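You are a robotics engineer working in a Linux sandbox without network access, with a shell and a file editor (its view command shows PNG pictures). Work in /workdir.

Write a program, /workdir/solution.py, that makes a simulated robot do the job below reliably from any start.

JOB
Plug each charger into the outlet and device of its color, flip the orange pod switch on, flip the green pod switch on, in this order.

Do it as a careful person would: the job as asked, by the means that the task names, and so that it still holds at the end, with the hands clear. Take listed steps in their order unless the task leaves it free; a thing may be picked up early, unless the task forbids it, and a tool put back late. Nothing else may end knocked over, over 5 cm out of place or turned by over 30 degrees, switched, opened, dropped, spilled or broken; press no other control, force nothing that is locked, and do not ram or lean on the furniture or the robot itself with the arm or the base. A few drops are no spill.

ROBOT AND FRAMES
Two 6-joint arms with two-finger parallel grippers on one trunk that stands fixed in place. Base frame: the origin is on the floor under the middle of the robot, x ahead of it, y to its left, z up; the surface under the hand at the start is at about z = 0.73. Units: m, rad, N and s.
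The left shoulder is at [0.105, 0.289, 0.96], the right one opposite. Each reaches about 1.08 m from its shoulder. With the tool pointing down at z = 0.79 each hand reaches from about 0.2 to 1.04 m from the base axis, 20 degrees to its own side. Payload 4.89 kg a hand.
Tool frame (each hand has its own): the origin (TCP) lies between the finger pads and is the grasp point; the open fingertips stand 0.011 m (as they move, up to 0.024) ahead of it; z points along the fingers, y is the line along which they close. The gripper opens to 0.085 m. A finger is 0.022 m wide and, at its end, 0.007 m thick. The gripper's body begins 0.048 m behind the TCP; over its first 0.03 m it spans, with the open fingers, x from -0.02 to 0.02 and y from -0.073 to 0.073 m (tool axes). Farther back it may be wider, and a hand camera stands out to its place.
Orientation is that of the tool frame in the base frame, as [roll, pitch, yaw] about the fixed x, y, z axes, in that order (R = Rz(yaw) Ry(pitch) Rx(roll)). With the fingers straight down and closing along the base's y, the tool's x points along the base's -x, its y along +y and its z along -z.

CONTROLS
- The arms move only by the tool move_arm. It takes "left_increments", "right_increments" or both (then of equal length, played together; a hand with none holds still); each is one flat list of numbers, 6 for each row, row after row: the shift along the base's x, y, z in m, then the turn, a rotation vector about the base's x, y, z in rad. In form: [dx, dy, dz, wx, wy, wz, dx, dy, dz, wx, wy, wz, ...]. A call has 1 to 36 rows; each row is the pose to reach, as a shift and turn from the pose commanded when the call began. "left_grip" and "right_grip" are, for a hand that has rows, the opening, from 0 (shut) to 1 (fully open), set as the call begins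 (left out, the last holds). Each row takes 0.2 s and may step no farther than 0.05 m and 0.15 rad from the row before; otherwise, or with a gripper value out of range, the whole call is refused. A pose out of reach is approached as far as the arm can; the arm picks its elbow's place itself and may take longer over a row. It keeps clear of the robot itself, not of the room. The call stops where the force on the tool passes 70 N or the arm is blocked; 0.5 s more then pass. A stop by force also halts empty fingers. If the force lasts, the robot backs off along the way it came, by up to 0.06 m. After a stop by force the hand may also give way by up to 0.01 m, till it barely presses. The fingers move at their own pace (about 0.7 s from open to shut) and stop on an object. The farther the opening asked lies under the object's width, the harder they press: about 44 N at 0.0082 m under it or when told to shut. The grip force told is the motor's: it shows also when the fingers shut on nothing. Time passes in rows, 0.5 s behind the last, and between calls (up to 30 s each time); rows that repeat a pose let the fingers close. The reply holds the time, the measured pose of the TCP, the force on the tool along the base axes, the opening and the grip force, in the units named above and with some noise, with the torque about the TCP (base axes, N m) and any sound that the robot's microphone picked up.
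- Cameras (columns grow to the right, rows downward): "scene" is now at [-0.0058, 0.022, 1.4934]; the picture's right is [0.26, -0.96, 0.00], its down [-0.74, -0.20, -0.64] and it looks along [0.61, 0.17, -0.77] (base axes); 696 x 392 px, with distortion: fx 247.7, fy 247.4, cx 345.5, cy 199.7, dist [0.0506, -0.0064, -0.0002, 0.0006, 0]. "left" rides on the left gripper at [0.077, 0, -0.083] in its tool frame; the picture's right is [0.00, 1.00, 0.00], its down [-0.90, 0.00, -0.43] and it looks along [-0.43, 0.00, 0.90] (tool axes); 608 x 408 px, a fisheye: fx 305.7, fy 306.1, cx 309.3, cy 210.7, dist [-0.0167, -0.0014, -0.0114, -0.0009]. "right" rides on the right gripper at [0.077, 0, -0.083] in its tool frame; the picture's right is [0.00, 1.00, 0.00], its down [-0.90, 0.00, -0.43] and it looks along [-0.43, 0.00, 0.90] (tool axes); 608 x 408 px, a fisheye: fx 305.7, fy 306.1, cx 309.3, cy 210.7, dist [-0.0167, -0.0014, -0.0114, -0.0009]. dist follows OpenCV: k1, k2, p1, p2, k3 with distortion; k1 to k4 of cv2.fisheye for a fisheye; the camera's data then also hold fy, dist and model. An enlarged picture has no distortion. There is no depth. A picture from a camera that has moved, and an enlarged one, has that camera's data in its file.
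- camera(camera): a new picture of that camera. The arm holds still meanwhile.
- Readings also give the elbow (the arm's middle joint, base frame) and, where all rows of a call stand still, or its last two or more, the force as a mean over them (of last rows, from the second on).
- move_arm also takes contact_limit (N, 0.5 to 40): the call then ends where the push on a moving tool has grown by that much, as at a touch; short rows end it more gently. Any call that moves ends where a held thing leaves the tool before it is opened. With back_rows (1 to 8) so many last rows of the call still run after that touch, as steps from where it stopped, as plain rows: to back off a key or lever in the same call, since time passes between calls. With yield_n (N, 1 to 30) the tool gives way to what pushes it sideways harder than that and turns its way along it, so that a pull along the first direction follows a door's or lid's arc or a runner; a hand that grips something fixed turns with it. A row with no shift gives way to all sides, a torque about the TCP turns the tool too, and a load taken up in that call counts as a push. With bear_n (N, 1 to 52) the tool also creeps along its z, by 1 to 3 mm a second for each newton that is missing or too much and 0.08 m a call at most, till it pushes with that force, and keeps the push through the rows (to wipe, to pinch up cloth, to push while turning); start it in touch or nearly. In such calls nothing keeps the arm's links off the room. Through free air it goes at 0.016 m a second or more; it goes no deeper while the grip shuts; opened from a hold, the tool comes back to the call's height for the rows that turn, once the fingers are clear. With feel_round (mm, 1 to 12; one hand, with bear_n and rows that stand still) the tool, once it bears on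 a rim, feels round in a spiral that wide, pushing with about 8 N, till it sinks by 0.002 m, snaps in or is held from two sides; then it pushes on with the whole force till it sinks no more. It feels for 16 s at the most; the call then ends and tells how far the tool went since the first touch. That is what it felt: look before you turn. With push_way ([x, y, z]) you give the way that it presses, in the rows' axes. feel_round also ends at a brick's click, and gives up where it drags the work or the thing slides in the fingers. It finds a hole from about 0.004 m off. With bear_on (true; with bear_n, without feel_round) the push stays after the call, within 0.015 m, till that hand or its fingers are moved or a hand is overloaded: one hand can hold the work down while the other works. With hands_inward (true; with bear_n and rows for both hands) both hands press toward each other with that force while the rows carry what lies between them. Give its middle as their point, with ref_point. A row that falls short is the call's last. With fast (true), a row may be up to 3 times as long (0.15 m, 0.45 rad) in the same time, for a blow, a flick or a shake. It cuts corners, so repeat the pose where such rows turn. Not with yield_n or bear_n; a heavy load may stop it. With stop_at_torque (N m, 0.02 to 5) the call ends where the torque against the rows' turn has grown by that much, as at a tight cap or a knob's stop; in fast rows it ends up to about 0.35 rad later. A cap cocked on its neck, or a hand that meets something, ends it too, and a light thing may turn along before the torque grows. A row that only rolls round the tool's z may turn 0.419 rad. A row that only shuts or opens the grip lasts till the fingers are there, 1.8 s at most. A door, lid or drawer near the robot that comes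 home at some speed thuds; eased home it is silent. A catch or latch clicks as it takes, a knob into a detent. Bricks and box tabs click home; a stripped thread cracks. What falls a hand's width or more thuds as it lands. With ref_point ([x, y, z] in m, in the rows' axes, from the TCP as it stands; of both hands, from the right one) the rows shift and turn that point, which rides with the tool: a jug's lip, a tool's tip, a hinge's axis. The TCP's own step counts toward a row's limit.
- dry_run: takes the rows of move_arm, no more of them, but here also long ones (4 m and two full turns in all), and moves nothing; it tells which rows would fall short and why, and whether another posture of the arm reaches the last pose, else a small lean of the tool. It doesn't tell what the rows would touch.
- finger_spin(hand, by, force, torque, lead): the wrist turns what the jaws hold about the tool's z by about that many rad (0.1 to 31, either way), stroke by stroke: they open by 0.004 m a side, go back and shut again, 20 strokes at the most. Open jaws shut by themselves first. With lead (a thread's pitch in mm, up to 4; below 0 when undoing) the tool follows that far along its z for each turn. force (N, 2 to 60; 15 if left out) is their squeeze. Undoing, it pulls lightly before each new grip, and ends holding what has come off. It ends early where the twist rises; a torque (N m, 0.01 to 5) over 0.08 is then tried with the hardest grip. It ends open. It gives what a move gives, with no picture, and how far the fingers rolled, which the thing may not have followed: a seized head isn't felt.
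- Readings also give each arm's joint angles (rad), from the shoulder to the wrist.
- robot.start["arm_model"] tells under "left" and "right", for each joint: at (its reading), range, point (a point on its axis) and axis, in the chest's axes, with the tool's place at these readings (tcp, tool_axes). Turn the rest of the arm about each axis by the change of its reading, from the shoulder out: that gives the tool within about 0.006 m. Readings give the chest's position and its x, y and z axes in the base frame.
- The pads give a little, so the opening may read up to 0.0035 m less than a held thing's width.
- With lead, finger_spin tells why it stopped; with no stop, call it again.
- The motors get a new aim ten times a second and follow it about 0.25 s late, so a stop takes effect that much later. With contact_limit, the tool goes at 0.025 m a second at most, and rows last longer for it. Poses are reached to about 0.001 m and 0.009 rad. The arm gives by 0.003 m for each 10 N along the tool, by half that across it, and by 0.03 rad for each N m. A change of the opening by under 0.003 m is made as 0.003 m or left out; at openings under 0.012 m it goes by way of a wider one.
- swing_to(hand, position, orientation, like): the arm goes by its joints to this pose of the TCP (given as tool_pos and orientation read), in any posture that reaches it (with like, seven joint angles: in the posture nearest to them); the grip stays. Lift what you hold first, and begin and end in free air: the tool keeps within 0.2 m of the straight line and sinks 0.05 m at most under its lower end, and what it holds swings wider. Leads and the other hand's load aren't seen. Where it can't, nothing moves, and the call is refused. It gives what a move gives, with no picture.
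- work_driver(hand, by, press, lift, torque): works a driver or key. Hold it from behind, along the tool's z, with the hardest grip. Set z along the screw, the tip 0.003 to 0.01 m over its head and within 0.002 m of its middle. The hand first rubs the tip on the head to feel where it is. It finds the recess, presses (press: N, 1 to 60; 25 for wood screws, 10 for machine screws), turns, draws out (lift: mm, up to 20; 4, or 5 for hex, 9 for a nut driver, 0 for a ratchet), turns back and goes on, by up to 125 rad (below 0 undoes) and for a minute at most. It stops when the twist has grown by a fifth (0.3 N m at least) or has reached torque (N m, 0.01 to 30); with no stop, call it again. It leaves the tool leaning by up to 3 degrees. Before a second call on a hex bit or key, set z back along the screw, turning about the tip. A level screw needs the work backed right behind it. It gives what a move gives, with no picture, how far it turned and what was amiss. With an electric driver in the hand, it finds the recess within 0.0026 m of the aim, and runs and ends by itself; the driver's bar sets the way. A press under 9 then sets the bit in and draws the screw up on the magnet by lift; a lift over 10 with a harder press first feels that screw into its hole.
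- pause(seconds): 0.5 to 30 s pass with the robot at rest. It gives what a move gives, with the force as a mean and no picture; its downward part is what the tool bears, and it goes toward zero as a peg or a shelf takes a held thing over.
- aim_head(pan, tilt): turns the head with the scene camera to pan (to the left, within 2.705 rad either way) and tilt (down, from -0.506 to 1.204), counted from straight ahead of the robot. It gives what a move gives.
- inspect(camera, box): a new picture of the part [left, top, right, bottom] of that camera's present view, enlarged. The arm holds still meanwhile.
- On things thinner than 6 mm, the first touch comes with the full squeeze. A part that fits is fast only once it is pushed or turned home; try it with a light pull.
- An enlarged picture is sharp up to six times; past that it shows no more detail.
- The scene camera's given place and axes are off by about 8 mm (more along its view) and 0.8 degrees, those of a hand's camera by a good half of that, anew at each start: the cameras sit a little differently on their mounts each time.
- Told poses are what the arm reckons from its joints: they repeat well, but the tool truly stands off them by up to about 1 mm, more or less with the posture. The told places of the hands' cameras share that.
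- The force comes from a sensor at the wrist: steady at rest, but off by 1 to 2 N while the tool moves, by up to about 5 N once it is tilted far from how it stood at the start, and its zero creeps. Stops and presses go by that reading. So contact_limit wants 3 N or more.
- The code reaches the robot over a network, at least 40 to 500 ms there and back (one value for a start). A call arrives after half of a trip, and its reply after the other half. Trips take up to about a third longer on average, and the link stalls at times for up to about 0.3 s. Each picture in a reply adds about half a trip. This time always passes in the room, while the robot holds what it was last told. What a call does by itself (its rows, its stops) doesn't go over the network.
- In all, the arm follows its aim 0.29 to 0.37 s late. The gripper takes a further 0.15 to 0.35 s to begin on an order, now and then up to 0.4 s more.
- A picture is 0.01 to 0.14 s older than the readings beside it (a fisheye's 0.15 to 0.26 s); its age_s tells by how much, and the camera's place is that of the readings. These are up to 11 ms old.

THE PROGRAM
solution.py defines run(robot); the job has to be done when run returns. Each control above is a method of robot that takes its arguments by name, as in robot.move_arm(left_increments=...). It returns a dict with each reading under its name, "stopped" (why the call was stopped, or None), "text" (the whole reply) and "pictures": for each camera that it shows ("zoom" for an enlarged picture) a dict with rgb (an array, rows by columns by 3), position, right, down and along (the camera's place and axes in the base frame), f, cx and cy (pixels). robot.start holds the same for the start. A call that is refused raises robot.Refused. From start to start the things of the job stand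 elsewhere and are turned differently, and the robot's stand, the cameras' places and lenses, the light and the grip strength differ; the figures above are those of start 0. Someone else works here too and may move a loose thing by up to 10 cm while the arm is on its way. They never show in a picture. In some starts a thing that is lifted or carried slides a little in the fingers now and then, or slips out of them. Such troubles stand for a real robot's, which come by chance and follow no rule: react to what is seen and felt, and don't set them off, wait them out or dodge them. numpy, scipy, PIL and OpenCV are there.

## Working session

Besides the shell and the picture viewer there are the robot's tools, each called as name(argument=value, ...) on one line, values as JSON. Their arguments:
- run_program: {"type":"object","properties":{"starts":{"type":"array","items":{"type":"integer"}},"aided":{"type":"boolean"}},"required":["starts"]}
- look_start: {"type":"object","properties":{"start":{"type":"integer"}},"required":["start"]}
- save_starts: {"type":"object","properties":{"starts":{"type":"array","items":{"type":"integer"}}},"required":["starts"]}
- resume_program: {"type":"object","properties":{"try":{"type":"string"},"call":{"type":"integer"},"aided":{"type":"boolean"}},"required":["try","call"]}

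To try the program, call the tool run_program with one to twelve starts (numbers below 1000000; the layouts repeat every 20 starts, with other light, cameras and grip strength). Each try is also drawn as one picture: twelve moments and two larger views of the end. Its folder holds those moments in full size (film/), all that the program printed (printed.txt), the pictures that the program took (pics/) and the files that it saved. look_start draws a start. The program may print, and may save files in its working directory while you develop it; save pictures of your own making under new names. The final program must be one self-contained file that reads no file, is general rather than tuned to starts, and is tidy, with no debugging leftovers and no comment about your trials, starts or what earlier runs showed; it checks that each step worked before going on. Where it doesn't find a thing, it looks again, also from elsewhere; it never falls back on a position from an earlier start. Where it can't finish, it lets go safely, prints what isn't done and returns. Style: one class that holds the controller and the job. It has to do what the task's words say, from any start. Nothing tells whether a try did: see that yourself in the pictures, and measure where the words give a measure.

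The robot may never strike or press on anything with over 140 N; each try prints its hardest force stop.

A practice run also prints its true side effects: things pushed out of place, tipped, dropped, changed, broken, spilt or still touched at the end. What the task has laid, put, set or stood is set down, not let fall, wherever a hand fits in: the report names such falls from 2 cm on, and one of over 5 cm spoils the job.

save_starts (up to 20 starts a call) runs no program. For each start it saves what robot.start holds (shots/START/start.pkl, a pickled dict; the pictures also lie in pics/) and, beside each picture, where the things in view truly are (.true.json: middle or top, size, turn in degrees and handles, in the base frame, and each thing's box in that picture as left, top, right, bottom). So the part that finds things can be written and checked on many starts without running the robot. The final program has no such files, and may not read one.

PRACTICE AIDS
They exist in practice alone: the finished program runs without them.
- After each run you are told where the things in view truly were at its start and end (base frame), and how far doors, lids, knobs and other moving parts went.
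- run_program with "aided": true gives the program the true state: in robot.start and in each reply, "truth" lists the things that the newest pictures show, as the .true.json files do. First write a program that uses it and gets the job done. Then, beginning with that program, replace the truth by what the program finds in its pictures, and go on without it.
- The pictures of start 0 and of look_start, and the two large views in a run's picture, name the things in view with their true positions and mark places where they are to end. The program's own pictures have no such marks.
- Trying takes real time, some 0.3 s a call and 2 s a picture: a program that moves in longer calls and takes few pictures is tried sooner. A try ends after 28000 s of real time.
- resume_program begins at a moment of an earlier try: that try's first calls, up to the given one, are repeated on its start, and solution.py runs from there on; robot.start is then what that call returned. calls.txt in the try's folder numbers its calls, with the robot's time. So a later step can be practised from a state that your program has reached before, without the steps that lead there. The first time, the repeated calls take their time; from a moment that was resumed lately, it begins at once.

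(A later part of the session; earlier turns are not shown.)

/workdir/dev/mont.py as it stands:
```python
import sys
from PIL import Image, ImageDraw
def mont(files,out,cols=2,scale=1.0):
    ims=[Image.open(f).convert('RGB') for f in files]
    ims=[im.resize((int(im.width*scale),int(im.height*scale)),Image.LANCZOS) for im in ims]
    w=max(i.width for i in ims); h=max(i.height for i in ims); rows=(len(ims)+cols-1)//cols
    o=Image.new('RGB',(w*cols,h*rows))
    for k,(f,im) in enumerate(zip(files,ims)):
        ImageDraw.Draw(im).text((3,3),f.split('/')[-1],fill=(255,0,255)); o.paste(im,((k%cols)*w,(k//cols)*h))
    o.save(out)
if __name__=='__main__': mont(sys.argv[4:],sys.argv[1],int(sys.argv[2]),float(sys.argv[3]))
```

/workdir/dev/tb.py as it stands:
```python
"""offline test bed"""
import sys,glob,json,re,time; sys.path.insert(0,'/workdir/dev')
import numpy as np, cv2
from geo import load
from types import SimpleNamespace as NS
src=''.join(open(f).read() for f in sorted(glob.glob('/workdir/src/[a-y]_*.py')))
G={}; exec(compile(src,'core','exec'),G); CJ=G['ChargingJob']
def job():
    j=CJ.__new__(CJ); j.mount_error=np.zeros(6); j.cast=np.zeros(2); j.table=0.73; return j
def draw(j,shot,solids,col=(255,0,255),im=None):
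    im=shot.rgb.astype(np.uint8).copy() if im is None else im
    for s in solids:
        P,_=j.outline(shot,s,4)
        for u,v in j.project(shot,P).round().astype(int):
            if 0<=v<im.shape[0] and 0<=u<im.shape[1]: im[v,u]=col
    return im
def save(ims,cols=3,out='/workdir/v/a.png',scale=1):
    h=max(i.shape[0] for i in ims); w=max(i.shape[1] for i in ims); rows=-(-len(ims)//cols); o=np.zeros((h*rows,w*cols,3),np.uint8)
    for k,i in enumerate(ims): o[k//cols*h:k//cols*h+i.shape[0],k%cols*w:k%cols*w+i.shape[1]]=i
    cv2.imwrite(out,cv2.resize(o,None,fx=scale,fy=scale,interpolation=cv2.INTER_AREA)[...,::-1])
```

View /workdir/runs/016_start95/film.png

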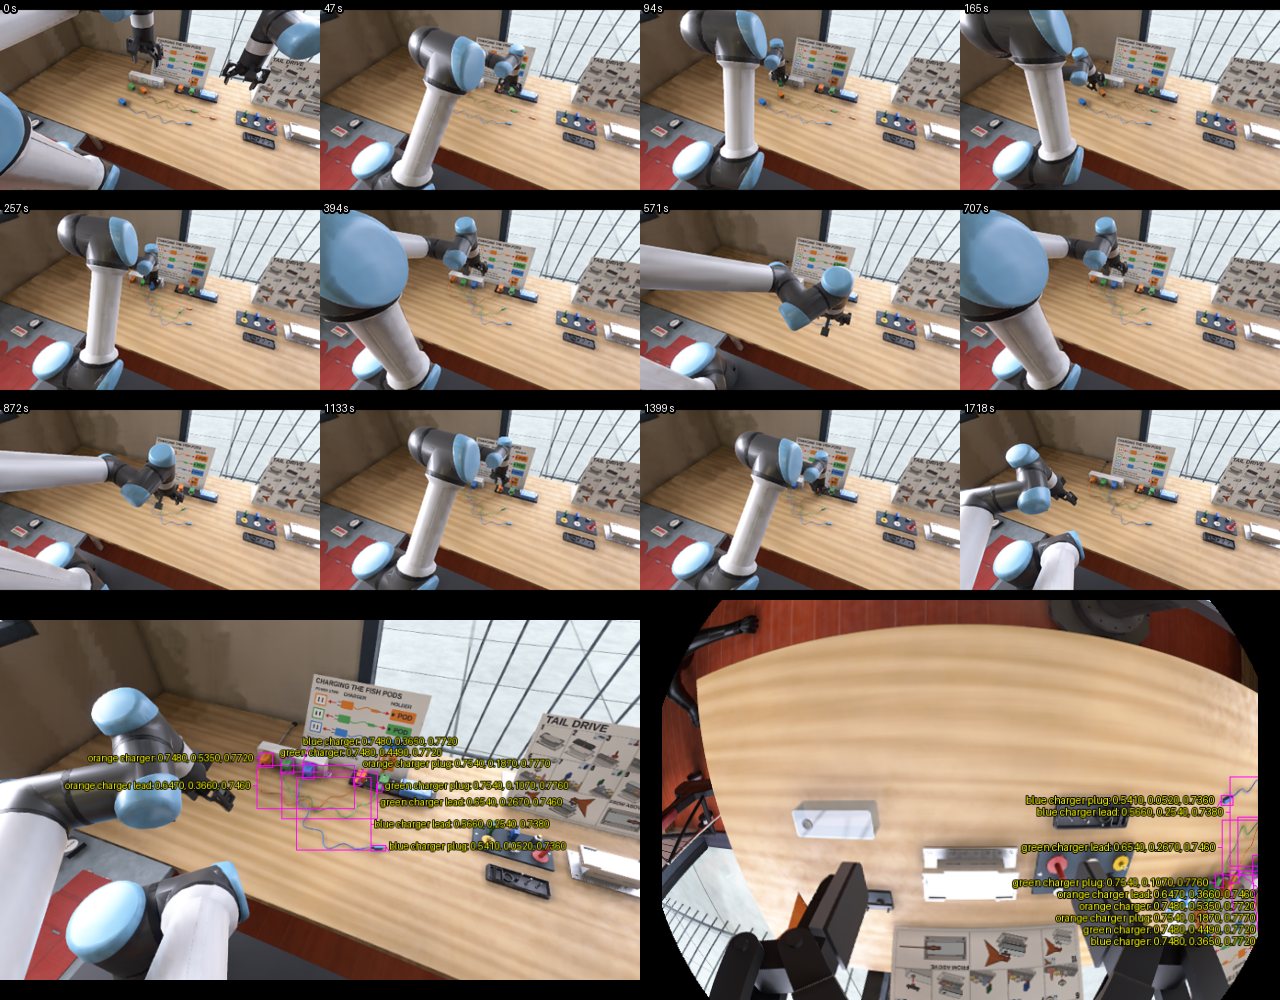

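```bash
cd /workdir; python3 dev/lg.py 016_start95 340 472 m | cut -c1-175; tail -1 runs/016_start95/log.txt
```

```text
341   #189 t284 d[47.8 -64.2 -163.8 169.7 266.6 -1170.5] {grip: 0.588} p[0.6552 0.0727 0.8307] o[-3.136 0.002 1.96] F[-0.1 -0.4 1.1] w0.0505  
343 fit_lying pic45 orange plug {pose=<[656.3 74.1 736.8] ypr[-66.0 0.0 0.0]> quality=1 on_side=False} T[656 74 736] y-156.0 t91
344 fit_lying pic45 green plug {pose=<[624.1 125.1 736.8] ypr[-156.2 0.0 0.0]> quality=0.1714 on_side=False} T[617 126 736] y-98.0 t91
347 < plan_grasp {hand=<[654.7 77.8 756.3] ypr[-66.0 0.0 0.0]> opening=0.023 width=0.012 along=-0.004 firm=True cost=0.2 leads=()} 
349   #191 t286 d[-0.5 5.1 -7.9 4.0 -4.4 29.9] {grip: 0.270} p[0.6548 0.0779 0.8228] o[3.14 -0.005 1.991] F[0.3 -0.5 1.0] w0.0232  
350   #192 t289 d[-0.1 -0.1 -66.5 -5.2 -0.6 -1.1] {contact_limit: 6} p[0.6551 0.0773 0.7561] o[-3.141 0.003 1.991] F[0.3 -0.6 1.2] w0.0232  
351   #193 t292 d[0.0 0.0 0.0 0.0 0.0 0.0] {grip: 0.0} p[0.6551 0.0774 0.7561] o[-3.141 0.003 1.991] F[0.3 -0.7 0.9] w0.0121  
352 < take None grip=<[3.4 -0.2 -19.3] ypr[-0.1 0.2 0.0]>}
355 fit_part pic46 orange plug (<[656.3 74.5 737.3] ypr[-66.1 0.0 -0.0]> 0.9737) T[656 74 736] y-156.0 t91
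358   #195 t294 d[0.0 0.0 42.0 -0.0 -0.0 0.0] {contact_limit: 5} p[0.6547 0.0775 0.7979] o[-3.141 0.003 1.991] F[0.5 -0.5 0.3] w0.0121  
359   #196 t301 d[60.2 115.7 -0.0 -1.3 -1.9 1029.4] {contact_limit: 5} p[0.7151 0.1928 0.7983] o[-3.138 0.004 3.014] F[0.3 -1.3 0.4] w0.0121  
362 fit_part pic47 orange plug (<[717.5 192.2 779.2] ypr[-7.4 -0.2 -0.3]> 0.7632) T[718 192 777] y-97.0 t93
364   #198 t302 d[18.4 -2.0 -0.9 3.6 4.6 6.4] {contact_limit: 5} p[0.7336 0.1909 0.7975] o[3.136 0.0 3.023] F[-0.3 -0.8 0.1] w0.0121  
366 > insert ()
367   #199 t304 d[8.8 -1.2 -1.9 -6.0 1.7 -2.6] {contact_limit: 5} p[0.742 0.19 0.7953] o[-3.138 0.004 3.023] F[0.4 -0.9 0.3] w0.0121  
368   #200 t305 d[10.3 -1.3 -0.0 0.0 0.0 0.0] {contact_limit: 8} p[0.7449 0.1894 0.7959] o[-3.138 0.004 3.023] F[1.0 -0.5 1.4] w0.0121 stopped in row 4 (left hand): the force 
369   #201 t306 d[-2.8 0.3 0.0 0.0 0.0 0.0]  p[0.7417 0.1898 0.7952] o[-3.138 0.004 3.023] F[-0.2 -1.1 0.3] w0.0121  
370   #202 t308 d[0.7 -0.1 1.8 3.6 4.6 -2.6] {contact_limit: 5} p[0.7427 0.1904 0.7971] o[3.141 -0.008 3.023] F[0.0 -0.4 0.4] w0.0121  
371   #203 t309 d[-0.3 -0.7 -0.1 -2.0 -6.8 -2.6] {contact_limit: 5} p[0.742 0.1893 0.7973] o[3.136 -0.002 3.014] F[0.3 -0.9 -0.2] w0.0121  
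372   #204 t310 d[0.4 0.4 -0.3 -6.2 -0.2 6.4] {contact_limit: 5} p[0.743 0.1894 0.7971] o[-3.138 0.004 3.023] F[0.4 -0.6 0.5] w0.0121  
373   #205 t312 d[9.2 -1.1 -0.0 0.0 0.0 0.0] {contact_limit: 8} p[0.7474 0.1894 0.7963] o[-3.14 -0.007 3.023] F[-1.2 -0.6 0.5] w0.0121 stopped in row 5 (left hand): the force 
375   #206 t313 d[3.0 -0.4 -0.0 0.0 0.0 0.0]  p[0.7475 0.1894 0.7964] o[-3.134 -0.011 3.026] F[-8.2 2.9 0.3] w0.0121  
376   #207 t314 d[3.0 -0.4 -0.0 0.0 0.0 0.0]  p[0.7483 0.1893 0.7963] o[-3.135 -0.016 3.025] F[-15.6 3.2 4.2] w0.0121  
377   #208 t315 d[1.7 -0.2 -0.0 0.0 0.0 0.0]  p[0.7488 0.1891 0.7963] o[-3.138 -0.014 3.028] F[-17.9 5.4 4.6] w0.0121  
378   #209 t316 d[1.5 -0.2 -0.0 0.0 0.0 0.0]  p[0.7492 0.189 0.7964] o[-3.138 -0.016 3.028] F[-22.1 5.3 5.3] w0.0121  
379 < push False
381   #210 t317 d[2.7 -0.3 -0.0 0.0 0.0 0.0]  p[0.75 0.189 0.7967] o[-3.138 -0.023 3.03] F[-28.9 6.6 6.7] w0.0121  
382   #211 t318 d[2.3 -0.3 -0.0 0.0 0.0 0.0]  p[0.7502 0.1889 0.7968] o[-3.138 -0.03 3.03] F[-35.5 7.4 8.8] w0.0121  
383   #212 t319 d[2.2 -0.3 -0.0 0.0 0.0 0.0]  p[0.7504 0.1889 0.797] o[-3.138 -0.035 3.03] F[-42.3 8.5 10.4] w0.0121  
384   #213 t320 d[2.1 -0.3 -0.0 0.0 0.0 0.0]  p[0.7511 0.1885 0.7968] o[-3.14 -0.04 3.033] F[-45.9 10.0 10.7] w0.0121  
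385   #214 t321 d[1.7 -0.2 -0.0 0.0 0.0 0.0]  p[0.7517 0.1886 0.7964] o[-3.14 -0.045 3.033] F[-49.6 8.3 10.8] w0.0121  
386   #215 t322 d[1.5 -0.2 -0.0 0.0 0.0 0.0]  p[0.7522 0.1882 0.7961] o[3.142 -0.047 3.035] F[-51.6 10.7 11.1] w0.0121  
387   #216 t323 d[1.5 -0.2 -0.0 0.0 0.0 0.0]  p[0.7529 0.1883 0.7959] o[-3.14 -0.052 3.035] F[-54.3 10.1 9.9] w0.0121  
388   #217 t324 d[1.5 -0.2 -0.0 0.0 0.0 0.0]  p[0.7538 0.1882 0.7956] o[-3.14 -0.054 3.037] F[-56.4 11.5 10.2] w0.0121  
389 < push False
391   #218 t325 d[-12.9 2.8 2.2 0.0 0.0 0.0]  p[0.7533 0.1885 0.7948] o[-3.135 -0.023 3.037] F[-14.1 0.4 -4.1] w0.0121  
392   #219 t326 d[-3.3 0.2 -1.0 0.0 0.0 0.0]  p[0.7532 0.1885 0.7947] o[-3.134 -0.016 3.037] F[-7.6 -0.8 -3.5] w0.0121  
393   #220 t327 d[-1.8 -0.0 -0.9 0.0 0.0 0.0]  p[0.7531 0.1885 0.7947] o[-3.134 -0.014 3.037] F[-1.9 -2.8 -4.0] w0.0121  
394   #221 t328 d[-0.5 -0.5 -1.0 0.0 0.0 0.0]  p[0.7531 0.1885 0.7947] o[-3.135 -0.012 3.039] F[1.2 -1.8 -2.4] w0.0121  
395   #222 t329 d[0.2 -0.3 -0.7 0.0 0.0 0.0]  p[0.7531 0.1885 0.7947] o[-3.135 -0.01 3.039] F[1.1 -1.3 -2.0] w0.0121  
397   #223 t331 d[0.0 0.0 0.0 0.0 0.0 0.0] {grip: 0.248} p[0.7535 0.1877 0.7954] o[-3.131 0.0 3.021] F[-0.1 -0.7 0.2] w0.0217  
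398 < insert False 
399 > confirm ((orange plug) False)
401   #224 t332 d[0.0 0.0 35.4 0.0 0.0 0.0]  p[0.7533 0.1877 0.8309] o[-3.131 0.002 3.021] F[0.2 -0.7 -0.3] w0.0217  
402   #225 t334 d[-6.4 1.5 9.9 10.8 0.7 -1.7] {grip: 0.588} p[0.7469 0.1897 0.8401] o[3.138 0.004 3.021] F[-0.3 -1.1 1.2] w0.0505  
404 fit_part pic48 orange plug (<[753.5 187.0 776.8] ypr[-5.1 0.0 -0.0]> 0.7692) T[753 188 775] y-94.0 t93
405 < gap_at_socket 0.003222 
406 > press_home ((orange plug) 0.003222)
407   #227 t336 d[-19.6 1.9 -9.3 -3.1 4.4 -1.7] {grip: 0.174} p[0.7276 0.1913 0.8316] o[-3.14 -0.005 3.021] F[0.2 -0.7 0.7] w0.0143  
408   #228 t338 d[-0.3 0.3 -35.9 1.0 -5.2 -1.7] {contact_limit: 5} p[0.7271 0.1921 0.7954] o[3.138 0.002 3.021] F[0.4 -0.6 1.0] w0.0143  
409   #229 t340 d[0.0 0.0 0.0 0.0 0.0 0.0] {grip: 0.0} p[0.7268 0.191 0.7957] o[-3.142 0.002 3.023] F[-0.4 -3.7 1.1] w0.0059  
411   #230 t341 d[2.8 -0.3 -0.0 0.0 0.0 0.0]  p[0.7269 0.1909 0.7958] o[3.14 -0.004 3.025] F[-10.2 -0.8 3.1] w0.0059  
412   #231 t342 d[2.8 -0.3 -0.0 0.0 0.0 0.0]  p[0.7271 0.1908 0.7959] o[3.14 -0.01 3.025] F[-17.1 0.7 3.7] w0.0059  
413   #232 t343 d[2.7 -0.3 -0.0 0.0 0.0 0.0]  p[0.7273 0.1908 0.7959] o[3.138 -0.019 3.022] F[-26.4 1.0 5.4] w0.0059  
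414   #233 t344 d[2.6 -0.3 -0.0 0.0 0.0 0.0]  p[0.7276 0.1909 0.7955] o[3.138 -0.026 3.023] F[-32.8 1.8 6.7] w0.0059  
415   #234 t345 d[2.4 -0.3 -0.0 0.0 0.0 0.0]  p[0.7281 0.1905 0.7951] o[3.136 -0.037 3.025] F[-39.2 4.9 7.2] w0.0059  
416   #235 t346 d[2.2 -0.3 -0.0 0.0 0.0 0.0]  p[0.7283 0.1903 0.7947] o[3.137 -0.042 3.025] F[-42.6 4.1 7.1] w0.0059  
417   #236 t347 d[2.1 -0.3 -0.0 0.0 0.0 0.0]  p[0.7295 0.1902 0.7941] o[3.138 -0.047 3.025] F[-46.4 4.9 7.7] w0.0059  
418   #237 t348 d[1.5 -0.2 -0.0 0.0 0.0 0.0]  p[0.7303 0.19 0.794] o[3.138 -0.051 3.026] F[-49.5 4.3 9.6] w0.0059  
419   #238 t349 d[1.5 -0.2 -0.0 0.0 0.0 0.0]  p[0.7303 0.19 0.794] o[3.138 -0.052 3.026] F[-50.7 4.4 10.1] w0.0059  
420   #239 t350 d[1.5 -0.2 -0.0 0.0 0.0 0.0]  p[0.7306 0.1899 0.794] o[3.138 -0.056 3.028] F[-57.7 5.9 11.4] w0.0059  
421 < push False 
423   #240 t351 d[-13.0 2.2 2.3 0.0 0.0 0.0]  p[0.73 0.1903 0.7941] o[-3.14 -0.023 3.024] F[-15.7 -2.5 -4.1] w0.0059  
424   #241 t352 d[-3.5 0.3 -1.2 0.0 0.0 0.0]  p[0.7298 0.1905 0.7945] o[3.142 -0.012 3.025] F[-7.1 -2.8 -2.5] w0.0059  
425   #242 t353 d[-1.5 0.2 -0.8 0.0 0.0 0.0]  p[0.7297 0.1905 0.7945] o[3.142 -0.01 3.025] F[-4.3 -2.4 0.5] w0.0059  
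426   #243 t354 d[-0.9 0.3 -0.1 0.0 0.0 0.0]  p[0.7296 0.1906 0.7945] o[-3.14 -0.005 3.025] F[-0.9 -4.1 0.5] w0.0059  
427   #244 t357 d[0.0 0.0 0.0 0.0 0.0 0.0] {grip: 0.174} p[0.7302 0.1919 0.7952] o[3.138 0.004 3.016] F[0.1 -0.4 0.5] w0.0149  
428 < press_home False 
430   #245 t358 d[0.0 0.0 35.6 0.0 0.0 0.0]  p[0.7308 0.1919 0.8311] o[3.138 0.004 3.016] F[-0.1 -0.9 0.4] w0.0149  
431   #246 t359 d[16.1 -2.7 9.7 -3.1 4.4 3.3] {grip: 0.588} p[0.7468 0.1891 0.8408] o[-3.141 -0.004 3.023] F[0.0 -1.5 1.0] w0.0499  
433 fit_part pic49 orange plug (<[753.8 187.4 776.8] ypr[-5.3 0.0 -0.1]> 0.6842) T[753 188 776] y-94.0 t91
434 fit_part pic49 orange plug (<[753.6 187.4 776.8] ypr[-5.2 0.0 -0.1]> 0.7632) T[753 188 776] y-94.0 t91
435 < gap_at_socket 0.003146 
436 > press_home ((orange plug) 0.003146)
437   #248 t361 d[-19.4 2.5 -10.0 0.1 -4.0 -3.7] {grip: 0.174} p[0.7269 0.1914 0.8313] o[-3.141 0.0 3.016] F[-0.3 -1.2 0.4] w0.0149  
438   #249 t363 d[0.5 0.2 -35.6 0.6 -0.1 3.3] {contact_limit: 5} p[0.7273 0.1918 0.7952] o[-3.141 0.0 3.016] F[-0.3 -0.6 0.7] w0.0149  
439   #250 t365 d[0.0 0.0 0.0 0.0 0.0 0.0] {grip: 0.0} p[0.7271 0.1911 0.795] o[-3.14 0.0 3.023] F[-0.5 -3.2 0.2] w0.0059  
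441   #251 t366 d[2.8 -0.3 -0.0 0.0 0.0 0.0]  p[0.7272 0.1911 0.7952] o[-3.138 -0.005 3.023] F[-8.9 -3.0 2.2] w0.0059  
442   #252 t367 d[2.8 -0.3 -0.0 0.0 0.0 0.0]  p[0.7274 0.191 0.7953] o[-3.14 -0.014 3.023] F[-20.0 -0.3 4.1] w0.0059  
443   #253 t368 d[2.6 -0.3 -0.0 0.0 0.0 0.0]  p[0.7276 0.191 0.7951] o[-3.141 -0.021 3.023] F[-26.3 0.5 4.7] w0.0059  
444   #254 t369 d[2.5 -0.3 -0.0 0.0 0.0 0.0]  p[0.7279 0.1908 0.7946] o[-3.141 -0.028 3.023] F[-32.5 1.2 5.7] w0.0059  
445   #255 t370 d[2.4 -0.3 -0.0 0.0 0.0 0.0]  p[0.7282 0.1907 0.7941] o[3.142 -0.037 3.023] F[-38.2 1.9 6.0] w0.0059  
446   #256 t371 d[2.2 -0.3 -0.0 0.0 0.0 0.0]  p[0.7288 0.1903 0.7936] o[-3.141 -0.042 3.025] F[-42.6 3.0 6.8] w0.0059  
447   #257 t372 d[1.9 -0.2 -0.0 0.0 0.0 0.0]  p[0.7299 0.19 0.7932] o[-3.14 -0.047 3.025] F[-45.2 1.6 5.6] w0.0059  
448   #258 t373 d[1.5 -0.2 -0.0 0.0 0.0 0.0]  p[0.7304 0.1898 0.7929] o[-3.14 -0.047 3.027] F[-47.0 1.7 6.5] w0.0059  
449   #259 t374 d[1.5 -0.2 -0.0 0.0 0.0 0.0]  p[0.7306 0.1897 0.7927] o[3.141 -0.049 3.027] F[-51.1 3.3 8.1] w0.0059  
450   #260 t375 d[1.5 -0.2 -0.0 0.0 0.0 0.0]  p[0.7308 0.1897 0.7927] o[-3.14 -0.054 3.027] F[-56.2 2.0 7.1] w0.0065  
451   #261 t376 d[1.5 -0.2 -0.0 0.0 0.0 0.0]  p[0.731 0.1895 0.7927] o[-3.142 -0.058 3.028] F[-61.3 4.0 9.9] w0.0065  
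452 < push False 
454   #262 t377 d[-13.8 1.6 2.2 0.0 0.0 0.0]  p[0.7306 0.19 0.7928] o[-3.137 -0.028 3.025] F[-18.8 -2.4 -5.3] w0.0059  
455   #263 t378 d[-4.2 0.2 -1.2 0.0 0.0 0.0]  p[0.7302 0.1901 0.7932] o[-3.138 -0.016 3.025] F[-5.9 -3.2 0.5] w0.0059  
456   #264 t379 d[-1.2 0.0 0.1 0.0 0.0 0.0]  p[0.7301 0.1901 0.7934] o[-3.138 -0.012 3.026] F[-3.2 -3.5 -0.2] w0.0059  
457   #265 t380 d[-0.6 -0.1 -0.1 0.0 0.0 0.0]  p[0.7302 0.1901 0.7939] o[-3.14 -0.011 3.026] F[-1.3 -2.8 0.7] w0.0059  
458   #266 t382 d[0.0 0.0 0.0 0.0 0.0 0.0] {grip: 0.174} p[0.7309 0.1908 0.7965] o[3.14 -0.001 3.018] F[0.1 -1.0 0.7] w0.0149  
459 < press_home False 
461   #267 t384 d[0.0 0.0 34.3 0.0 0.0 0.0]  p[0.7309 0.1906 0.8306] o[3.14 -0.001 3.018] F[0.1 -0.7 0.1] w0.0149  
462   #268 t385 d[16.0 -1.4 10.2 -1.7 -0.8 1.3] {grip: 0.588} p[0.7468 0.1896 0.8409] o[3.14 -0.001 3.018] F[-0.5 -1.1 1.0] w0.0499  
464 fit_part pic50 orange plug (<[755.6 188.0 776.8] ypr[-5.6 0.0 -0.1]> 0.4474) T[754 188 777] y-94.0 t89
465 fit_part pic50 orange plug (<[754.7 187.5 776.8] ypr[-5.3 0.0 -0.0]> 0.5526) T[754 188 777] y-94.0 t89
466 fit_part pic50 orange plug (<[754.6 187.3 776.8] ypr[-5.6 0.0 -0.0]> 0.6579) T[754 188 777] y-94.0 t89
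467   #270 t386 d[-19.8 2.0 19.9 -1.7 -0.8 1.3] {grip: 0.588} p[0.7275 0.1919 0.8604] o[-3.138 0.004 3.023] F[-0.1 -1.0 -0.2] w0.0499  
469 fit_part pic51 orange plug (<[755.9 187.8 776.8] ypr[-5.6 0.0 -0.1]> 0.375) T[754 188 777] y-94.0 t89
470 fit_part pic51 orange plug (<[754.7 187.2 776.8] ypr[-5.5 0.0 -0.0]> 0.675) T[754 188 777] y-94.0 t89
471 fit_part pic51 orange plug (<[752.9 187.4 776.8] ypr[-5.8 0.0 -0.0]> 0.475) T[754 188 777] y-94.0 t89
472 PRINT orange plug: it isn't in its socket; trying again
sockets {('orange', 'charger')=<[769.8, 534.5, 772.8] ypr[0.0, 0.0, 0.0]> ('green', 'charger')=<[770.0, 449.8, 772.8] ypr[0.0, 0.0, 0.0]> ('blue', 'charger')=<[769.8, 364.8, 772.8] ypr[0.0, 0.0, 0.0]> ('orange', 'plug')=<[769.7, 186.4, 776.8] ypr[-7.0, 0.0, 0.0]> ('green', 'plug')=<[769.9, 106.3, 776.8] ypr[-7.0, 0.0, 0.0]> ('blue', 'plug')=<[746.5, -12.9, 789.0] ypr[-7.0, 0.0, 0.0]>} table 0.7308 cpu 52
```

```bash
cd /workdir; sed -n 1,67p runs/016_start95/log.txt | grep -v "^  #[0-9]* t" | cut -c1-230 | sed 's/\[orange.*\|\[green.*\|\[blueC.*//' | tail -42
```

```text
  #4 inspect pic0 
  #6 inspect pic1 
= fit_fingers ((pic0 pic1) (0.0853 0.0285)) -> ([-0.0048, -0.0004, 0.002, -0.0028, 0.0037, -0.0043] 0.9735)
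  #8 camera pic2 
  #10 camera pic3 
  #12 camera pic4 
  #14 camera pic5 
  #16 camera pic6 
  #18 camera pic7 
= find_row ((pic2 pic3 pic4 pic5 pic6 pic7) .) -> {orange=[0.771, 0.539, 0.73] green=[0.771, 0.452, 0.73] blue=[0.771, 0.368, 0.73]}
= find_row ((pic2 pic3 pic4 pic5 pic6 pic7) .) -> {orange=[0.777, 0.188, 0.73] green=[0.777, 0.107, 0.73] blue=[0.762, 0.032, 0.73]}
  #20 inspect pic8 
  #22 inspect pic9 
= fit_outlet ((pic8 pic9) orange <[771.0, 539.0, 772.0] ypr[-0.0, 0.0, 0.0]>) -> (<[770.0, 534.5, 772.6] ypr[0.2, 0.0, 0.0]> 0.8748)
  #24 inspect pic10 
  #26 inspect pic11 
= fit_outlet ((pic10 pic11) green <[771.0, 452.0, 772.0] ypr[-0.0, 0.0, 0.0]>) -> (<[769.7, 449.8, 773.1] ypr[0.1, 0.0, 0.0]> 0.834)
  #28 inspect pic12 
  #30 inspect pic13 
= fit_outlet ((pic12 pic13) blue <[771.0, 368.0, 772.0] ypr[-0.0, 0.0, 0.0]>) -> (<[769.7, 364.8, 772.9] ypr[0.2, 0.0, 0.0]> 0.8441)
  #32 inspect pic14 
= spot_ports (pic14 orange <[777.0, 188.0, 772.0] ypr[-5.4, 0.0, 0.0]> 0.07) -> ([0.7768, 0.1855, 0.7698] [0.7768, 0.1855, 0.7865])
  #34 inspect pic15 
  #36 inspect pic16 
= spot_ports (pic15 orange <[776.8, 185.5, 769.8] ypr[-5.4, 0.0, 0.0]> 0.015) -> ([0.7766, 0.184, 0.7688] [0.7779, 0.198, 0.7765] [0.778, 0.199, 0.7635])
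= spot_ports (pic16 orange <[776.8, 185.5, 769.8] ypr[-5.4, 0.0, 0.0]> 0.015) -> ([0.777, 0.1875, 0.7688] [0.778, 0.1985, 0.77] [0.7768, 0.1858, 0.7863])
= fit_port ((pic15 pic16) orange <[769.8, 186.4, 776.7] ypr[-5.4, 0.0, 0.0]>) -> (<[769.8, 186.3, 776.7] ypr[-5.4, 0.0, 0.0]> 0.9464)
  #38 inspect pic17 
= spot_ports (pic17 green <[777.0, 107.0, 772.0] ypr[-5.4, 0.0, 0.0]> 0.07) -> ([0.7769, 0.1055, 0.7698])
  #40 inspect pic18 
  #42 inspect pic19 
= spot_ports (pic18 green <[776.9, 105.5, 769.8] ypr[-5.4, 0.0, 0.0]> 0.015) -> ([0.7767, 0.1043, 0.7693] [0.7781, 0.1189, 0.7675] [0.7769, 0.1055, 0.7865])
= spot_ports (pic19 green <[776.9, 105.5, 769.8] ypr[-5.4, 0.0, 0.0]> 0.015) -> ([0.777, 0.1075, 0.7685] [0.7781, 0.1184, 0.77] [0.7769, 0.1058, 0.7858])
= fit_port ((pic18 pic19) green <[770.3, 106.4, 776.4] ypr[-5.4, 0.0, 0.0]>) -> (<[771.1, 106.2, 775.4] ypr[-5.4, 0.0, 0.0]> 0.6491)
  #44 inspect pic20 
= spot_ports (pic20 blue <[762.0, 32.0, 772.0] ypr[-5.4, 0.0, 0.0]> 0.07) -> ([0.7584, -0.0061, 0.7745] [0.7565, -0.0265, 0.776])
  #46 inspect pic21 
  #48 inspect pic22 
= spot_ports (pic21 blue <[758.4, -6.1, 774.5] ypr[-5.4, 0.0, 0.0]> 0.015) -> ([0.7583, -0.0066, 0.776] [0.7573, -0.017, 0.7783])
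= spot_ports (pic22 blue <[758.4, -6.1, 774.5] ypr[-5.4, 0.0, 0.0]> 0.015) -> ([0.7579, -0.0113, 0.7768])
= fit_port ((pic21 pic22) blue <[769.2, -10.2, 764.4] ypr[-5.4, 0.0, 0.0]>) -> (<[768.6, -10.0, 764.9] ypr[-5.4, 0.0, 0.0]> 0.5455)
= fit_port ((pic21 pic22) blue <[746.4, -12.5, 789.5] ypr[-5.4, 0.0, 0.0]>) -> (<[744.6, -12.6, 791.0] ypr[-5.4, 0.0, 0.0]> 0.7778)
```

```bash
cd /workdir; python3 dev/pic.py 016_start95 3 0.55 17 18 19 20 21 22; cat dev/pic.py dev/rl.py; grep -h "^= fit_port" runs/01[4-6]*/log.txt | sed 's/.*) \(orange\|green\|blue\).* \([0-9.]*\))$/\1 \2/' | sort | awk '{a[$1]=a[$1]" "substr($2,1,4)} END{for(k in a)print k,a[k]}'
```

```text
import sys,glob; sys.path.insert(0,'/workdir/dev')
from mont import mont
d=glob.glob(f'/workdir/runs/{sys.argv[1]}*')[0]; F=[f for f in sorted(glob.glob(d+'/pics/*.png')) if '/000_' not in f]
mont([F[int(i)] for i in sys.argv[4:]],'/workdir/v/a.png',int(sys.argv[2]),float(sys.argv[3]))
"""load recorded fits"""
import pickle,glob,sys; sys.path.insert(0,'/workdir/dev')
from tb import *
def recs(prefix,name):
    for d in sorted(glob.glob(f'/workdir/runs/{prefix}*')):
        try: R=pickle.load(open(d+'/rec.pkl','rb'))
        except Exception: continue
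        F=[f for f in sorted(glob.glob(d+'/pics/*.png')) if '/000_' not in f]
        for r in R:
            if r['name']!=name: continue
            j=job(); j.mount_error=r['mount']; j.cast=r['cast']; j.table=r['table']; j.sockets=r['sockets']; j.held=r['held']
            def res(x):
                if isinstance(x,tuple) and len(x)==2 and isinstance(x[0],str) and x[0]=='pic':
                    s=j.shot_of(load(F[x[1]])); s.n=x[1]; return s
                if isinstance(x,(list,tuple)): return type(x)(map(res,x))
                return x
            yield d.split('/')[-1],j,res(r['args']),r['out']
orange  0.68 0.74 0.75 0.78 0.80 0.81 0.81 0.83 0.86 0.91 0.94 0.94 0.94 0.96 0.96 1 1
green  0.64 0.73 0.74 0.74 0.78 0.79 0.83 0.85 0.93 0.95 0.95 0.96 0.98 1 1 1 1
blue  0.54 0.77 0.78 0.79 0.83 0.89 0.90 0.93 0.97 0.97 0.97 0.97 1 1 1 1 1 1
```

View /workdir/v/a.png

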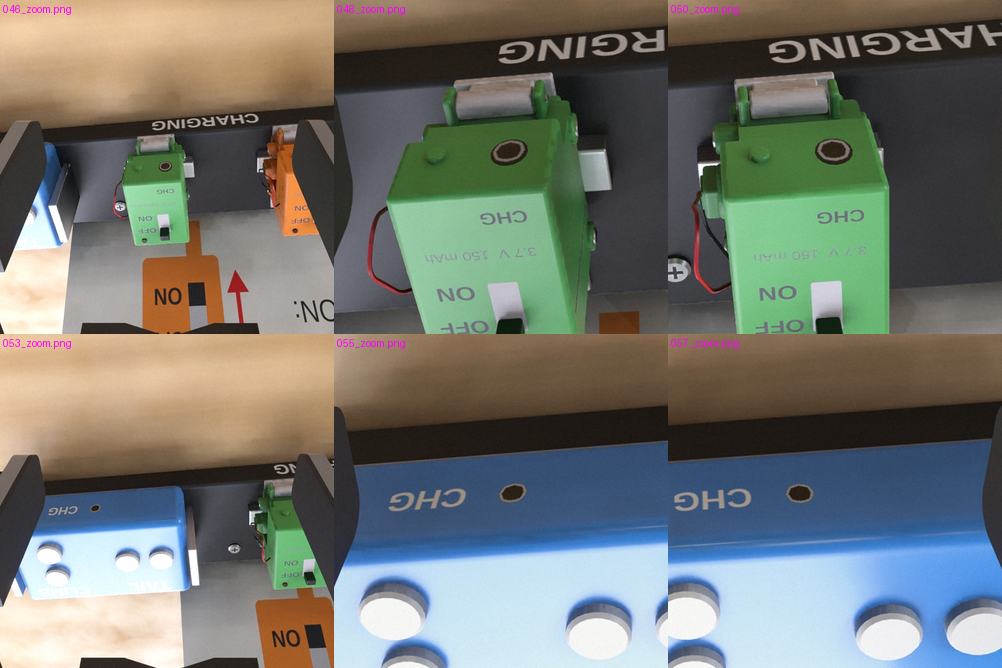

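```bash
cd /workdir; python3 dev/lg.py 016_start95 141 226 m | cut -c1-165 | head -52; echo ...; python3 dev/lg.py 016_start95 1127 1200 m | cut -c1-165 | grep -v fit_ | tail -34
```

```text
142   #88 t119 d[-94.2 -23.6 -10.4 0.3 2.7 1133.0] {grip: 0.588} p[0.6422 0.4258 0.8306] o[3.14 -0.007 -2.005] F[0.9 -0.7 0.5] w0.0505  
144 fit_lying pic28 orange charger {pose=<[662.0 422.7 747.8] ypr[56.4 0.0 0.0]> quality=0.9213 on_side=False} T[663 425 747] y-34.0 t90
145   #90 t120 d[19.8 -3.1 0.2 5.3 -4.8 -152.8] {grip: 0.588} p[0.6619 0.4228 0.8308] o[3.14 0.002 -2.155] F[-0.1 -0.3 0.2] w0.0505  
147 fit_lying pic29 orange charger {pose=<[662.0 422.7 747.8] ypr[56.4 0.0 0.0]> quality=0.9141 on_side=False} T[663 425 747] y-34.0 t90
150 < plan_grasp {hand=<[660.3 420.2 758.5] ypr[56.4 0.0 0.0]> opening=0.041 width=0.03 along=-0.003 firm=True cost=5 leads=()} 
152   #92 t122 d[-1.6 -2.6 -8.0 -2.5 -0.2 -1.9] {grip: 0.482} p[0.6599 0.4202 0.8229] o[3.14 0.002 -2.154] F[0.5 -0.2 0.0] w0.0415  
153   #93 t126 d[0.4 0.0 -64.4 -2.5 -0.2 -2.9] {contact_limit: 6} p[0.6611 0.4207 0.7589] o[3.138 0.002 -2.163] F[0.6 -0.4 0.7] w0.0415  
154   #94 t128 d[0.0 0.0 0.0 0.0 0.0 0.0] {grip: 0.0} p[0.661 0.4208 0.7594] o[-3.136 -0.003 -2.162] F[-0.3 -0.7 3.1] w0.0301  
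155 < take None grip=<[2.2 0.3 -11.6] ypr[0.3 -0.2 0.3]>}
158 fit_part pic30 orange charger (<[662.8 422.8 747.4] ypr[56.4 0.4 0.1]> 0.9333) T[664 425 747] y-34.0 t90
161   #96 t129 d[0.0 0.0 42.1 -0.0 -0.0 -0.0] {contact_limit: 5} p[0.6608 0.4208 0.7594] o[-3.136 -0.003 -2.162] F[-0.1 -0.5 0.6] w0.0301 stopped in row 1 (left hand
162 PRINT orange charger: it was held back on the way; trying again
163 > recover ()
165   #97 t130 d[0.0 0.0 -5.4 0.0 0.0 0.0] {contact_limit: 4} p[0.6607 0.4208 0.7594] o[-3.136 -0.003 -2.162] F[0.1 -0.8 0.5] w0.0301 stopped in row 2 (left hand): t
167   #98 t131 d[0.1 -0.0 -0.6 0.0 0.0 0.0]  p[0.6607 0.4208 0.7594] o[-3.136 -0.003 -2.162] F[0.6 -1.5 2.7] w0.0301  
169   #99 t134 d[0.0 0.0 0.0 0.0 0.0 0.0] {grip: 0.459} p[0.6607 0.4207 0.7585] o[-3.14 0.0 -2.162] F[1.0 -0.4 0.3] w0.0397  
170 > search (((blue charger)) [0.6698, 0.31
171   #100 t135 d[0.0 0.0 72.3 0.0 0.0 0.0]  p[0.6608 0.4207 0.8309] o[-3.14 0.0 -2.162] F[0.6 -0.4 0.1] w0.0397  
172   #101 t138 d[-53.1 -105.9 163.7 148.4 -274.8 -971.8] {grip: 1.0} p[0.6079 0.314 0.9951] o[3.14 0.302 3.14] F[0.6 -0.4 -0.9] w0.0853  
175   #103 t141 d[54.7 109.1 -164.3 -150.0 276.5 978.7] {grip: 0.588} p[0.6624 0.4235 0.8306] o[3.139 -0.004 -2.154] F[-0.1 -0.5 0.7] w0.0505  
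177 fit_lying pic32 orange charger {pose=<[663.3 421.8 747.8] ypr[56.8 0.0 0.0]> quality=0.9147 on_side=False} T[665 424 747] y-33.0 t90
180 < plan_grasp {hand=<[661.6 419.3 758.5] ypr[56.8 0.0 0.0]> opening=0.041 width=0.03 along=-0.003 firm=True cost=5 leads=()} 
182   #105 t143 d[-0.8 -4.2 -7.8 1.9 -4.4 3.8] {grip: 0.482} p[0.6618 0.4189 0.8227] o[-3.138 0.004 -2.154] F[0.6 -0.5 0.4] w0.0412  
183   #106 t146 d[-0.2 0.4 -64.2 -1.4 5.2 3.8] {contact_limit: 6} p[0.6613 0.4196 0.7585] o[-3.138 0.003 -2.145] F[0.5 -0.7 0.6] w0.0412  
184   #107 t148 d[0.0 0.0 0.0 0.0 0.0 0.0] {grip: 0.0} p[0.6611 0.4197 0.7591] o[-3.142 -0.003 -2.145] F[-0.8 -1.0 2.2] w0.0301  
185 < take None grip=<[3.0 -0.7 -11.3] ypr[-0.3 -0.2 -0.0]>}
188 fit_part pic33 orange charger (<[663.5 422.0 747.6] ypr[56.8 0.3 0.2]> 0.9016) T[664 424 747] y-33.0 t90
191   #109 t151 d[0.0 0.0 41.9 0.0 0.0 -0.0] {contact_limit: 5} p[0.6623 0.4197 0.7848] o[3.14 -0.005 -2.147] F[1.9 -0.5 -1.3] w0.0301 stopped in row 3 (left hand): 
192 PRINT orange charger: it was held back on the way; trying again
193 > recover ()
195   #110 t153 d[0.0 0.0 -30.8 0.0 0.0 0.0] {contact_limit: 4} p[0.6622 0.4197 0.7592] o[3.14 -0.003 -2.145] F[0.8 -0.9 1.1] w0.0301 stopped in row 7 (left hand): t
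198   #111 t155 d[0.0 0.0 0.0 0.0 0.0 0.0] {grip: 0.459} p[0.6621 0.4196 0.7592] o[3.14 -0.003 -2.145] F[0.5 -1.0 0.7] w0.0397  
199 > search (((blue charger)) [0.6698, 0.31
200   #112 t157 d[0.0 0.0 71.6 0.0 0.0 0.0]  p[0.6616 0.4197 0.8306] o[3.14 -0.003 -2.145] F[-0.3 -0.7 0.6] w0.0397  
201   #113 t160 d[-53.9 -104.9 164.0 149.5 -278.2 -988.9] {grip: 1.0} p[0.6073 0.3148 0.9947] o[-3.14 0.3 3.14] F[1.2 -0.9 -0.7] w0.0853  
204   #115 t162 d[57.1 107.6 -163.9 -147.1 275.9 986.3] {grip: 0.588} p[0.6648 0.4222 0.8309] o[-3.139 0.002 -2.151] F[0.1 -0.8 0.6] w0.0505  
206 fit_lying pic35 orange charger {pose=<[665.0 421.3 747.8] ypr[57.5 0.0 0.0]> quality=0.9297 on_side=False} T[666 423 747] y-33.0 t90
209 < plan_grasp {hand=<[657.6 422.5 777.0] ypr[57.5 0.0 -17.2]> opening=0.0455 width=0.03 along=-0.003 firm=False cost=22.95 leads=[..]} 
210 > tow ((orange charger) {pose=<[665.0, 4
211   #117 t165 d[-19.1 7.9 -8.1 -163.0 -248.8 13.4] {grip: 0.535} p[0.6454 0.4306 0.8225] o[-2.842 0.0 -2.138] F[1.2 -1.4 -0.2] w0.0453  
212   #118 t168 d[12.2 -8.1 -45.5 -0.2 -0.3 0.8] {contact_limit: 6} p[0.6581 0.4225 0.777] o[-2.842 0.0 -2.138] F[1.2 -0.9 -0.2] w0.0453  
213   #119 t170 d[0.0 0.0 0.0 0.0 0.0 0.0] {grip: 0.0} p[0.6581 0.4225 0.7772] o[-2.842 0.0 -2.138] F[1.1 -0.9 -0.3] w0.0319  
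214   #120 t171 d[0.0 0.0 2.0 0.0 0.0 0.0]  p[0.6578 0.4221 0.779] o[-2.842 0.0 -2.138] F[0.9 -0.7 -1.0] w0.0319  
215   #121 t174 d[30.0 -70.0 0.0 0.0 0.0 0.0] {contact_limit: 8} p[0.675 0.3875 0.7795] o[-2.843 0.01 -2.14] F[3.2 3.3 -0.1] w0.0319 stopped in row 11 (left hand): t
216   #122 t175 d[0.0 0.0 -2.0 0.0 0.0 0.0]  p[0.6745 0.3881 0.7776] o[-2.841 0.005 -2.14] F[3.9 4.8 0.2] w0.0319  
217   #123 t178 d[0.0 0.0 0.0 0.0 0.0 0.0] {grip: 0.481} p[0.6749 0.3894 0.7774] o[-2.841 0.003 -2.142] F[0.6 -1.0 -0.4] w0.0412  
219   #124 t180 d[0.0 0.0 53.4 0.0 0.0 0.0]  p[0.6734 0.386 0.8308] o[-2.843 0.002 -2.134] F[0.7 -0.8 -0.9] w0.0412  
220   #125 t180 d[1.5 3.4 -0.0 -0.2 -2.2 -8.0]  p[0.6752 0.3899 0.8308] o[-2.843 0.0 -2.144] F[0.9 -0.6 -0.2] w0.0412  
221   #126 t182 d[7.2 -1.6 -0.0 161.7 251.0 2.0] {grip: 0.588} p[0.6823 0.388 0.8307] o[-3.136 0.002 -2.143] F[-0.1 -0.5 0.2] w0.0505  
223 fit_lying pic36 orange charger {pose=<[682.3 388.8 747.8] ypr[56.6 0.0 0.0]> quality=0.9922 on_side=False} T[684 391 747] y-34.0 t90
226 < plan_grasp {hand=<[680.6 386.3 758.5] ypr[56.6 0.0 0.0]> opening=0.041 width=0.03 along=-0.003 firm=True cost=5 leads=()} 
...
1138   #851 t1277 d[240.1 500.1 -0.3 -0.6 -3.0 1.4] {grip: 1.0} p[0.6181 0.5502 0.9948] o[-3.138 0.303 3.14] F[1.1 -1.6 0.1] w0.0853  
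1140   #853 t1280 d[-240.2 -0.2 -0.2 3.4 3.0 2.7] {grip: 1.0} p[0.3778 0.55 0.9945] o[3.14 0.3 -3.138] F[0.8 -1.6 -0.6] w0.0853  
1142   #855 t1284 d[310.1 -380.0 0.1 -1.5 -0.0 -4.1] {grip: 1.0} p[0.6877 0.1694 0.9943] o[3.141 0.296 3.14] F[0.9 -1.4 -0.3] w0.0853  
1144   #857 t1286 d[0.2 250.6 0.3 -0.6 -4.0 1.4] {grip: 1.0} p[0.6882 0.4209 0.9948] o[3.141 0.306 3.138] F[0.9 -1.8 -0.4] w0.0853  
1146   #859 t1290 d[-240.3 -250.9 -0.2 -0.6 6.0 3.4] {grip: 1.0} p[0.4475 0.17 0.9948] o[-3.14 0.298 -3.14] F[0.8 -1.1 -1.0] w0.0853  
1148   #861 t1292 d[0.4 250.0 -0.2 1.5 -2.0 -1.1] {grip: 1.0} p[0.4476 0.4198 0.9944] o[-3.14 0.297 -3.14] F[1.3 -1.4 0.0] w0.0853  
1150   #863 t1296 d[240.3 250.2 0.2 1.5 -3.0 -1.1] {grip: 1.0} p[0.6883 0.6698 0.9945] o[3.141 0.3 -3.14] F[0.6 -1.5 -0.5] w0.0853  
1152   #865 t1299 d[-240.4 0.2 0.1 -0.6 -0.0 -1.8] {grip: 1.0} p[0.4487 0.6698 0.9952] o[3.141 0.302 -3.142] F[0.9 -1.2 -0.1] w0.0853  
1154   #867 t1303 d[109.2 -489.8 -0.6 -0.6 2.0 0.2] {grip: 1.0} p[0.5575 0.1799 0.9946] o[-3.141 0.3 -3.14] F[0.8 -0.6 -0.2] w0.0853  
1156   #869 t1306 d[0.4 250.1 0.0 0.6 0.0 -1.4] {grip: 1.0} p[0.5578 0.4303 0.9941] o[-3.141 0.3 3.141] F[1.2 -1.9 -0.5] w0.0853  
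1158   #871 t1310 d[0.1 -500.3 0.5 0.6 -0.0 0.8] {grip: 1.0} p[0.5576 -0.07 0.9947] o[-3.141 0.302 3.142] F[0.7 -0.9 -0.6] w0.0853  
1160   #873 t1313 d[-239.7 250.0 -0.1 0.6 2.0 -0.2] {grip: 1.0} p[0.3179 0.1799 0.9949] o[-3.141 0.302 -3.14] F[1.1 -1.8 -0.3] w0.0853  
1162   #875 t1315 d[-0.0 250.1 -0.3 0.6 2.0 -1.4] {grip: 1.0} p[0.3183 0.3882 0.9945] o[3.141 0.298 3.138] F[1.0 -1.4 -0.4] w0.0853  
1163   #876 t1316 d[-0.4 41.8 0.1 -0.6 -2.0 3.4] {grip: 1.0} p[0.3182 0.3883 0.9947] o[3.138 0.298 3.14] F[0.9 -1.3 -0.5] w0.0853  
1164   #877 t1317 d[-0.3 41.7 -0.1 -3.4 -2.0 0.5] {grip: 1.0} p[0.3182 0.3883 0.9947] o[3.138 0.298 3.14] F[0.8 -1.6 -0.5] w0.0853  
1165 PRINT orange plug: a pose is out of reach; trying again
1166 > recover ()
1167 > search (((orange plug)) [0.6697, 0.136
1168   #878 t1320 d[289.4 -251.9 -0.1 -3.4 -2.0 0.5] {grip: 1.0} p[0.6076 0.1359 0.9942] o[3.138 0.298 3.138] F[0.7 -1.2 -0.5] w0.0853  
1170   #880 t1322 d[10.3 -85.9 0.4 -3.4 -2.0 2.5] {grip: 1.0} p[0.6174 0.0503 0.9948] o[-3.136 0.302 -3.142] F[0.6 -1.1 -0.7] w0.0853  
1172   #882 t1325 d[0.5 249.7 -0.2 5.3 2.0 2.1] {grip: 1.0} p[0.6177 0.3005 0.9947] o[3.141 0.299 -3.14] F[1.2 -2.0 -0.4] w0.0853  
1174   #884 t1328 d[-239.8 -250.5 -0.1 -0.6 -1.0 -1.8] {grip: 1.0} p[0.3783 0.0496 0.9946] o[3.141 0.299 -3.14] F[0.7 -1.4 0.0] w0.0853  
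1176   #886 t1331 d[-0.4 250.4 0.0 -0.6 -1.0 -1.8] {grip: 1.0} p[0.3775 0.2998 0.9944] o[3.141 0.299 -3.14] F[0.8 -1.6 -0.5] w0.0853  
1178   #888 t1334 d[240.4 250.2 0.2 -0.6 -1.0 -1.8] {grip: 1.0} p[0.6182 0.5507 0.9942] o[3.141 0.302 3.141] F[1.4 -1.3 -0.1] w0.0853  
1180   #890 t1337 d[-240.3 -0.7 0.4 -0.6 2.0 0.4] {grip: 1.0} p[0.3782 0.5495 0.9949] o[3.141 0.302 -3.14] F[1.1 -1.3 -0.2] w0.0853  
1182   #892 t1341 d[309.7 -379.5 -0.3 -0.6 2.0 -1.8] {grip: 1.0} p[0.6879 0.17 0.9942] o[-3.138 0.298 3.137] F[1.1 -1.1 -0.9] w0.0853  
1184   #894 t1344 d[-240.0 -0.0 0.4 3.4 -2.0 5.7] {grip: 1.0} p[0.4479 0.1703 0.9951] o[3.138 0.304 -3.14] F[0.7 -1.5 0.2] w0.0853  
1186   #896 t1347 d[240.0 249.7 -0.5 -3.4 4.0 -2.7] {grip: 1.0} p[0.6879 0.4199 0.9948] o[-3.14 0.295 3.141] F[1.7 -1.6 -0.6] w0.0853  
1188   #898 t1350 d[-240.0 0.1 -0.2 1.5 -5.0 1.1] {grip: 1.0} p[0.4477 0.4197 0.9944] o[-3.14 0.305 -3.141] F[0.9 -1.4 -0.2] w0.0853  
1190   #900 t1353 d[240.2 250.3 0.2 1.5 5.0 -0.1] {grip: 1.0} p[0.688 0.6704 0.9948] o[3.14 0.293 3.14] F[1.2 -1.3 -0.7] w0.0853  
1192   #902 t1356 d[-240.1 -0.4 -0.2 -1.5 -7.0 1.1] {grip: 1.0} p[0.4479 0.6694 0.9939] o[3.14 0.302 3.14] F[1.9 -1.4 -0.1] w0.0853  
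1195   #904 t1360 d[327.0 -478.6 -163.1 38.2 300.4 -258.5] {grip: 0.588} p[0.7753 0.191 0.8311] o[3.14 0.002 2.88] F[0.3 -0.9 0.9] w0.0505  
1198 > search (((orange plug)) [0.7749, 0.190
1199   #906 t1363 d[-62.5 -0.2 163.5 -40.5 -296.1 259.4] {grip: 1.0} p[0.7121 0.1911 0.9948] o[-3.135 0.304 -3.14] F[1.1 -1.7 -0.2] w0.0853  
```

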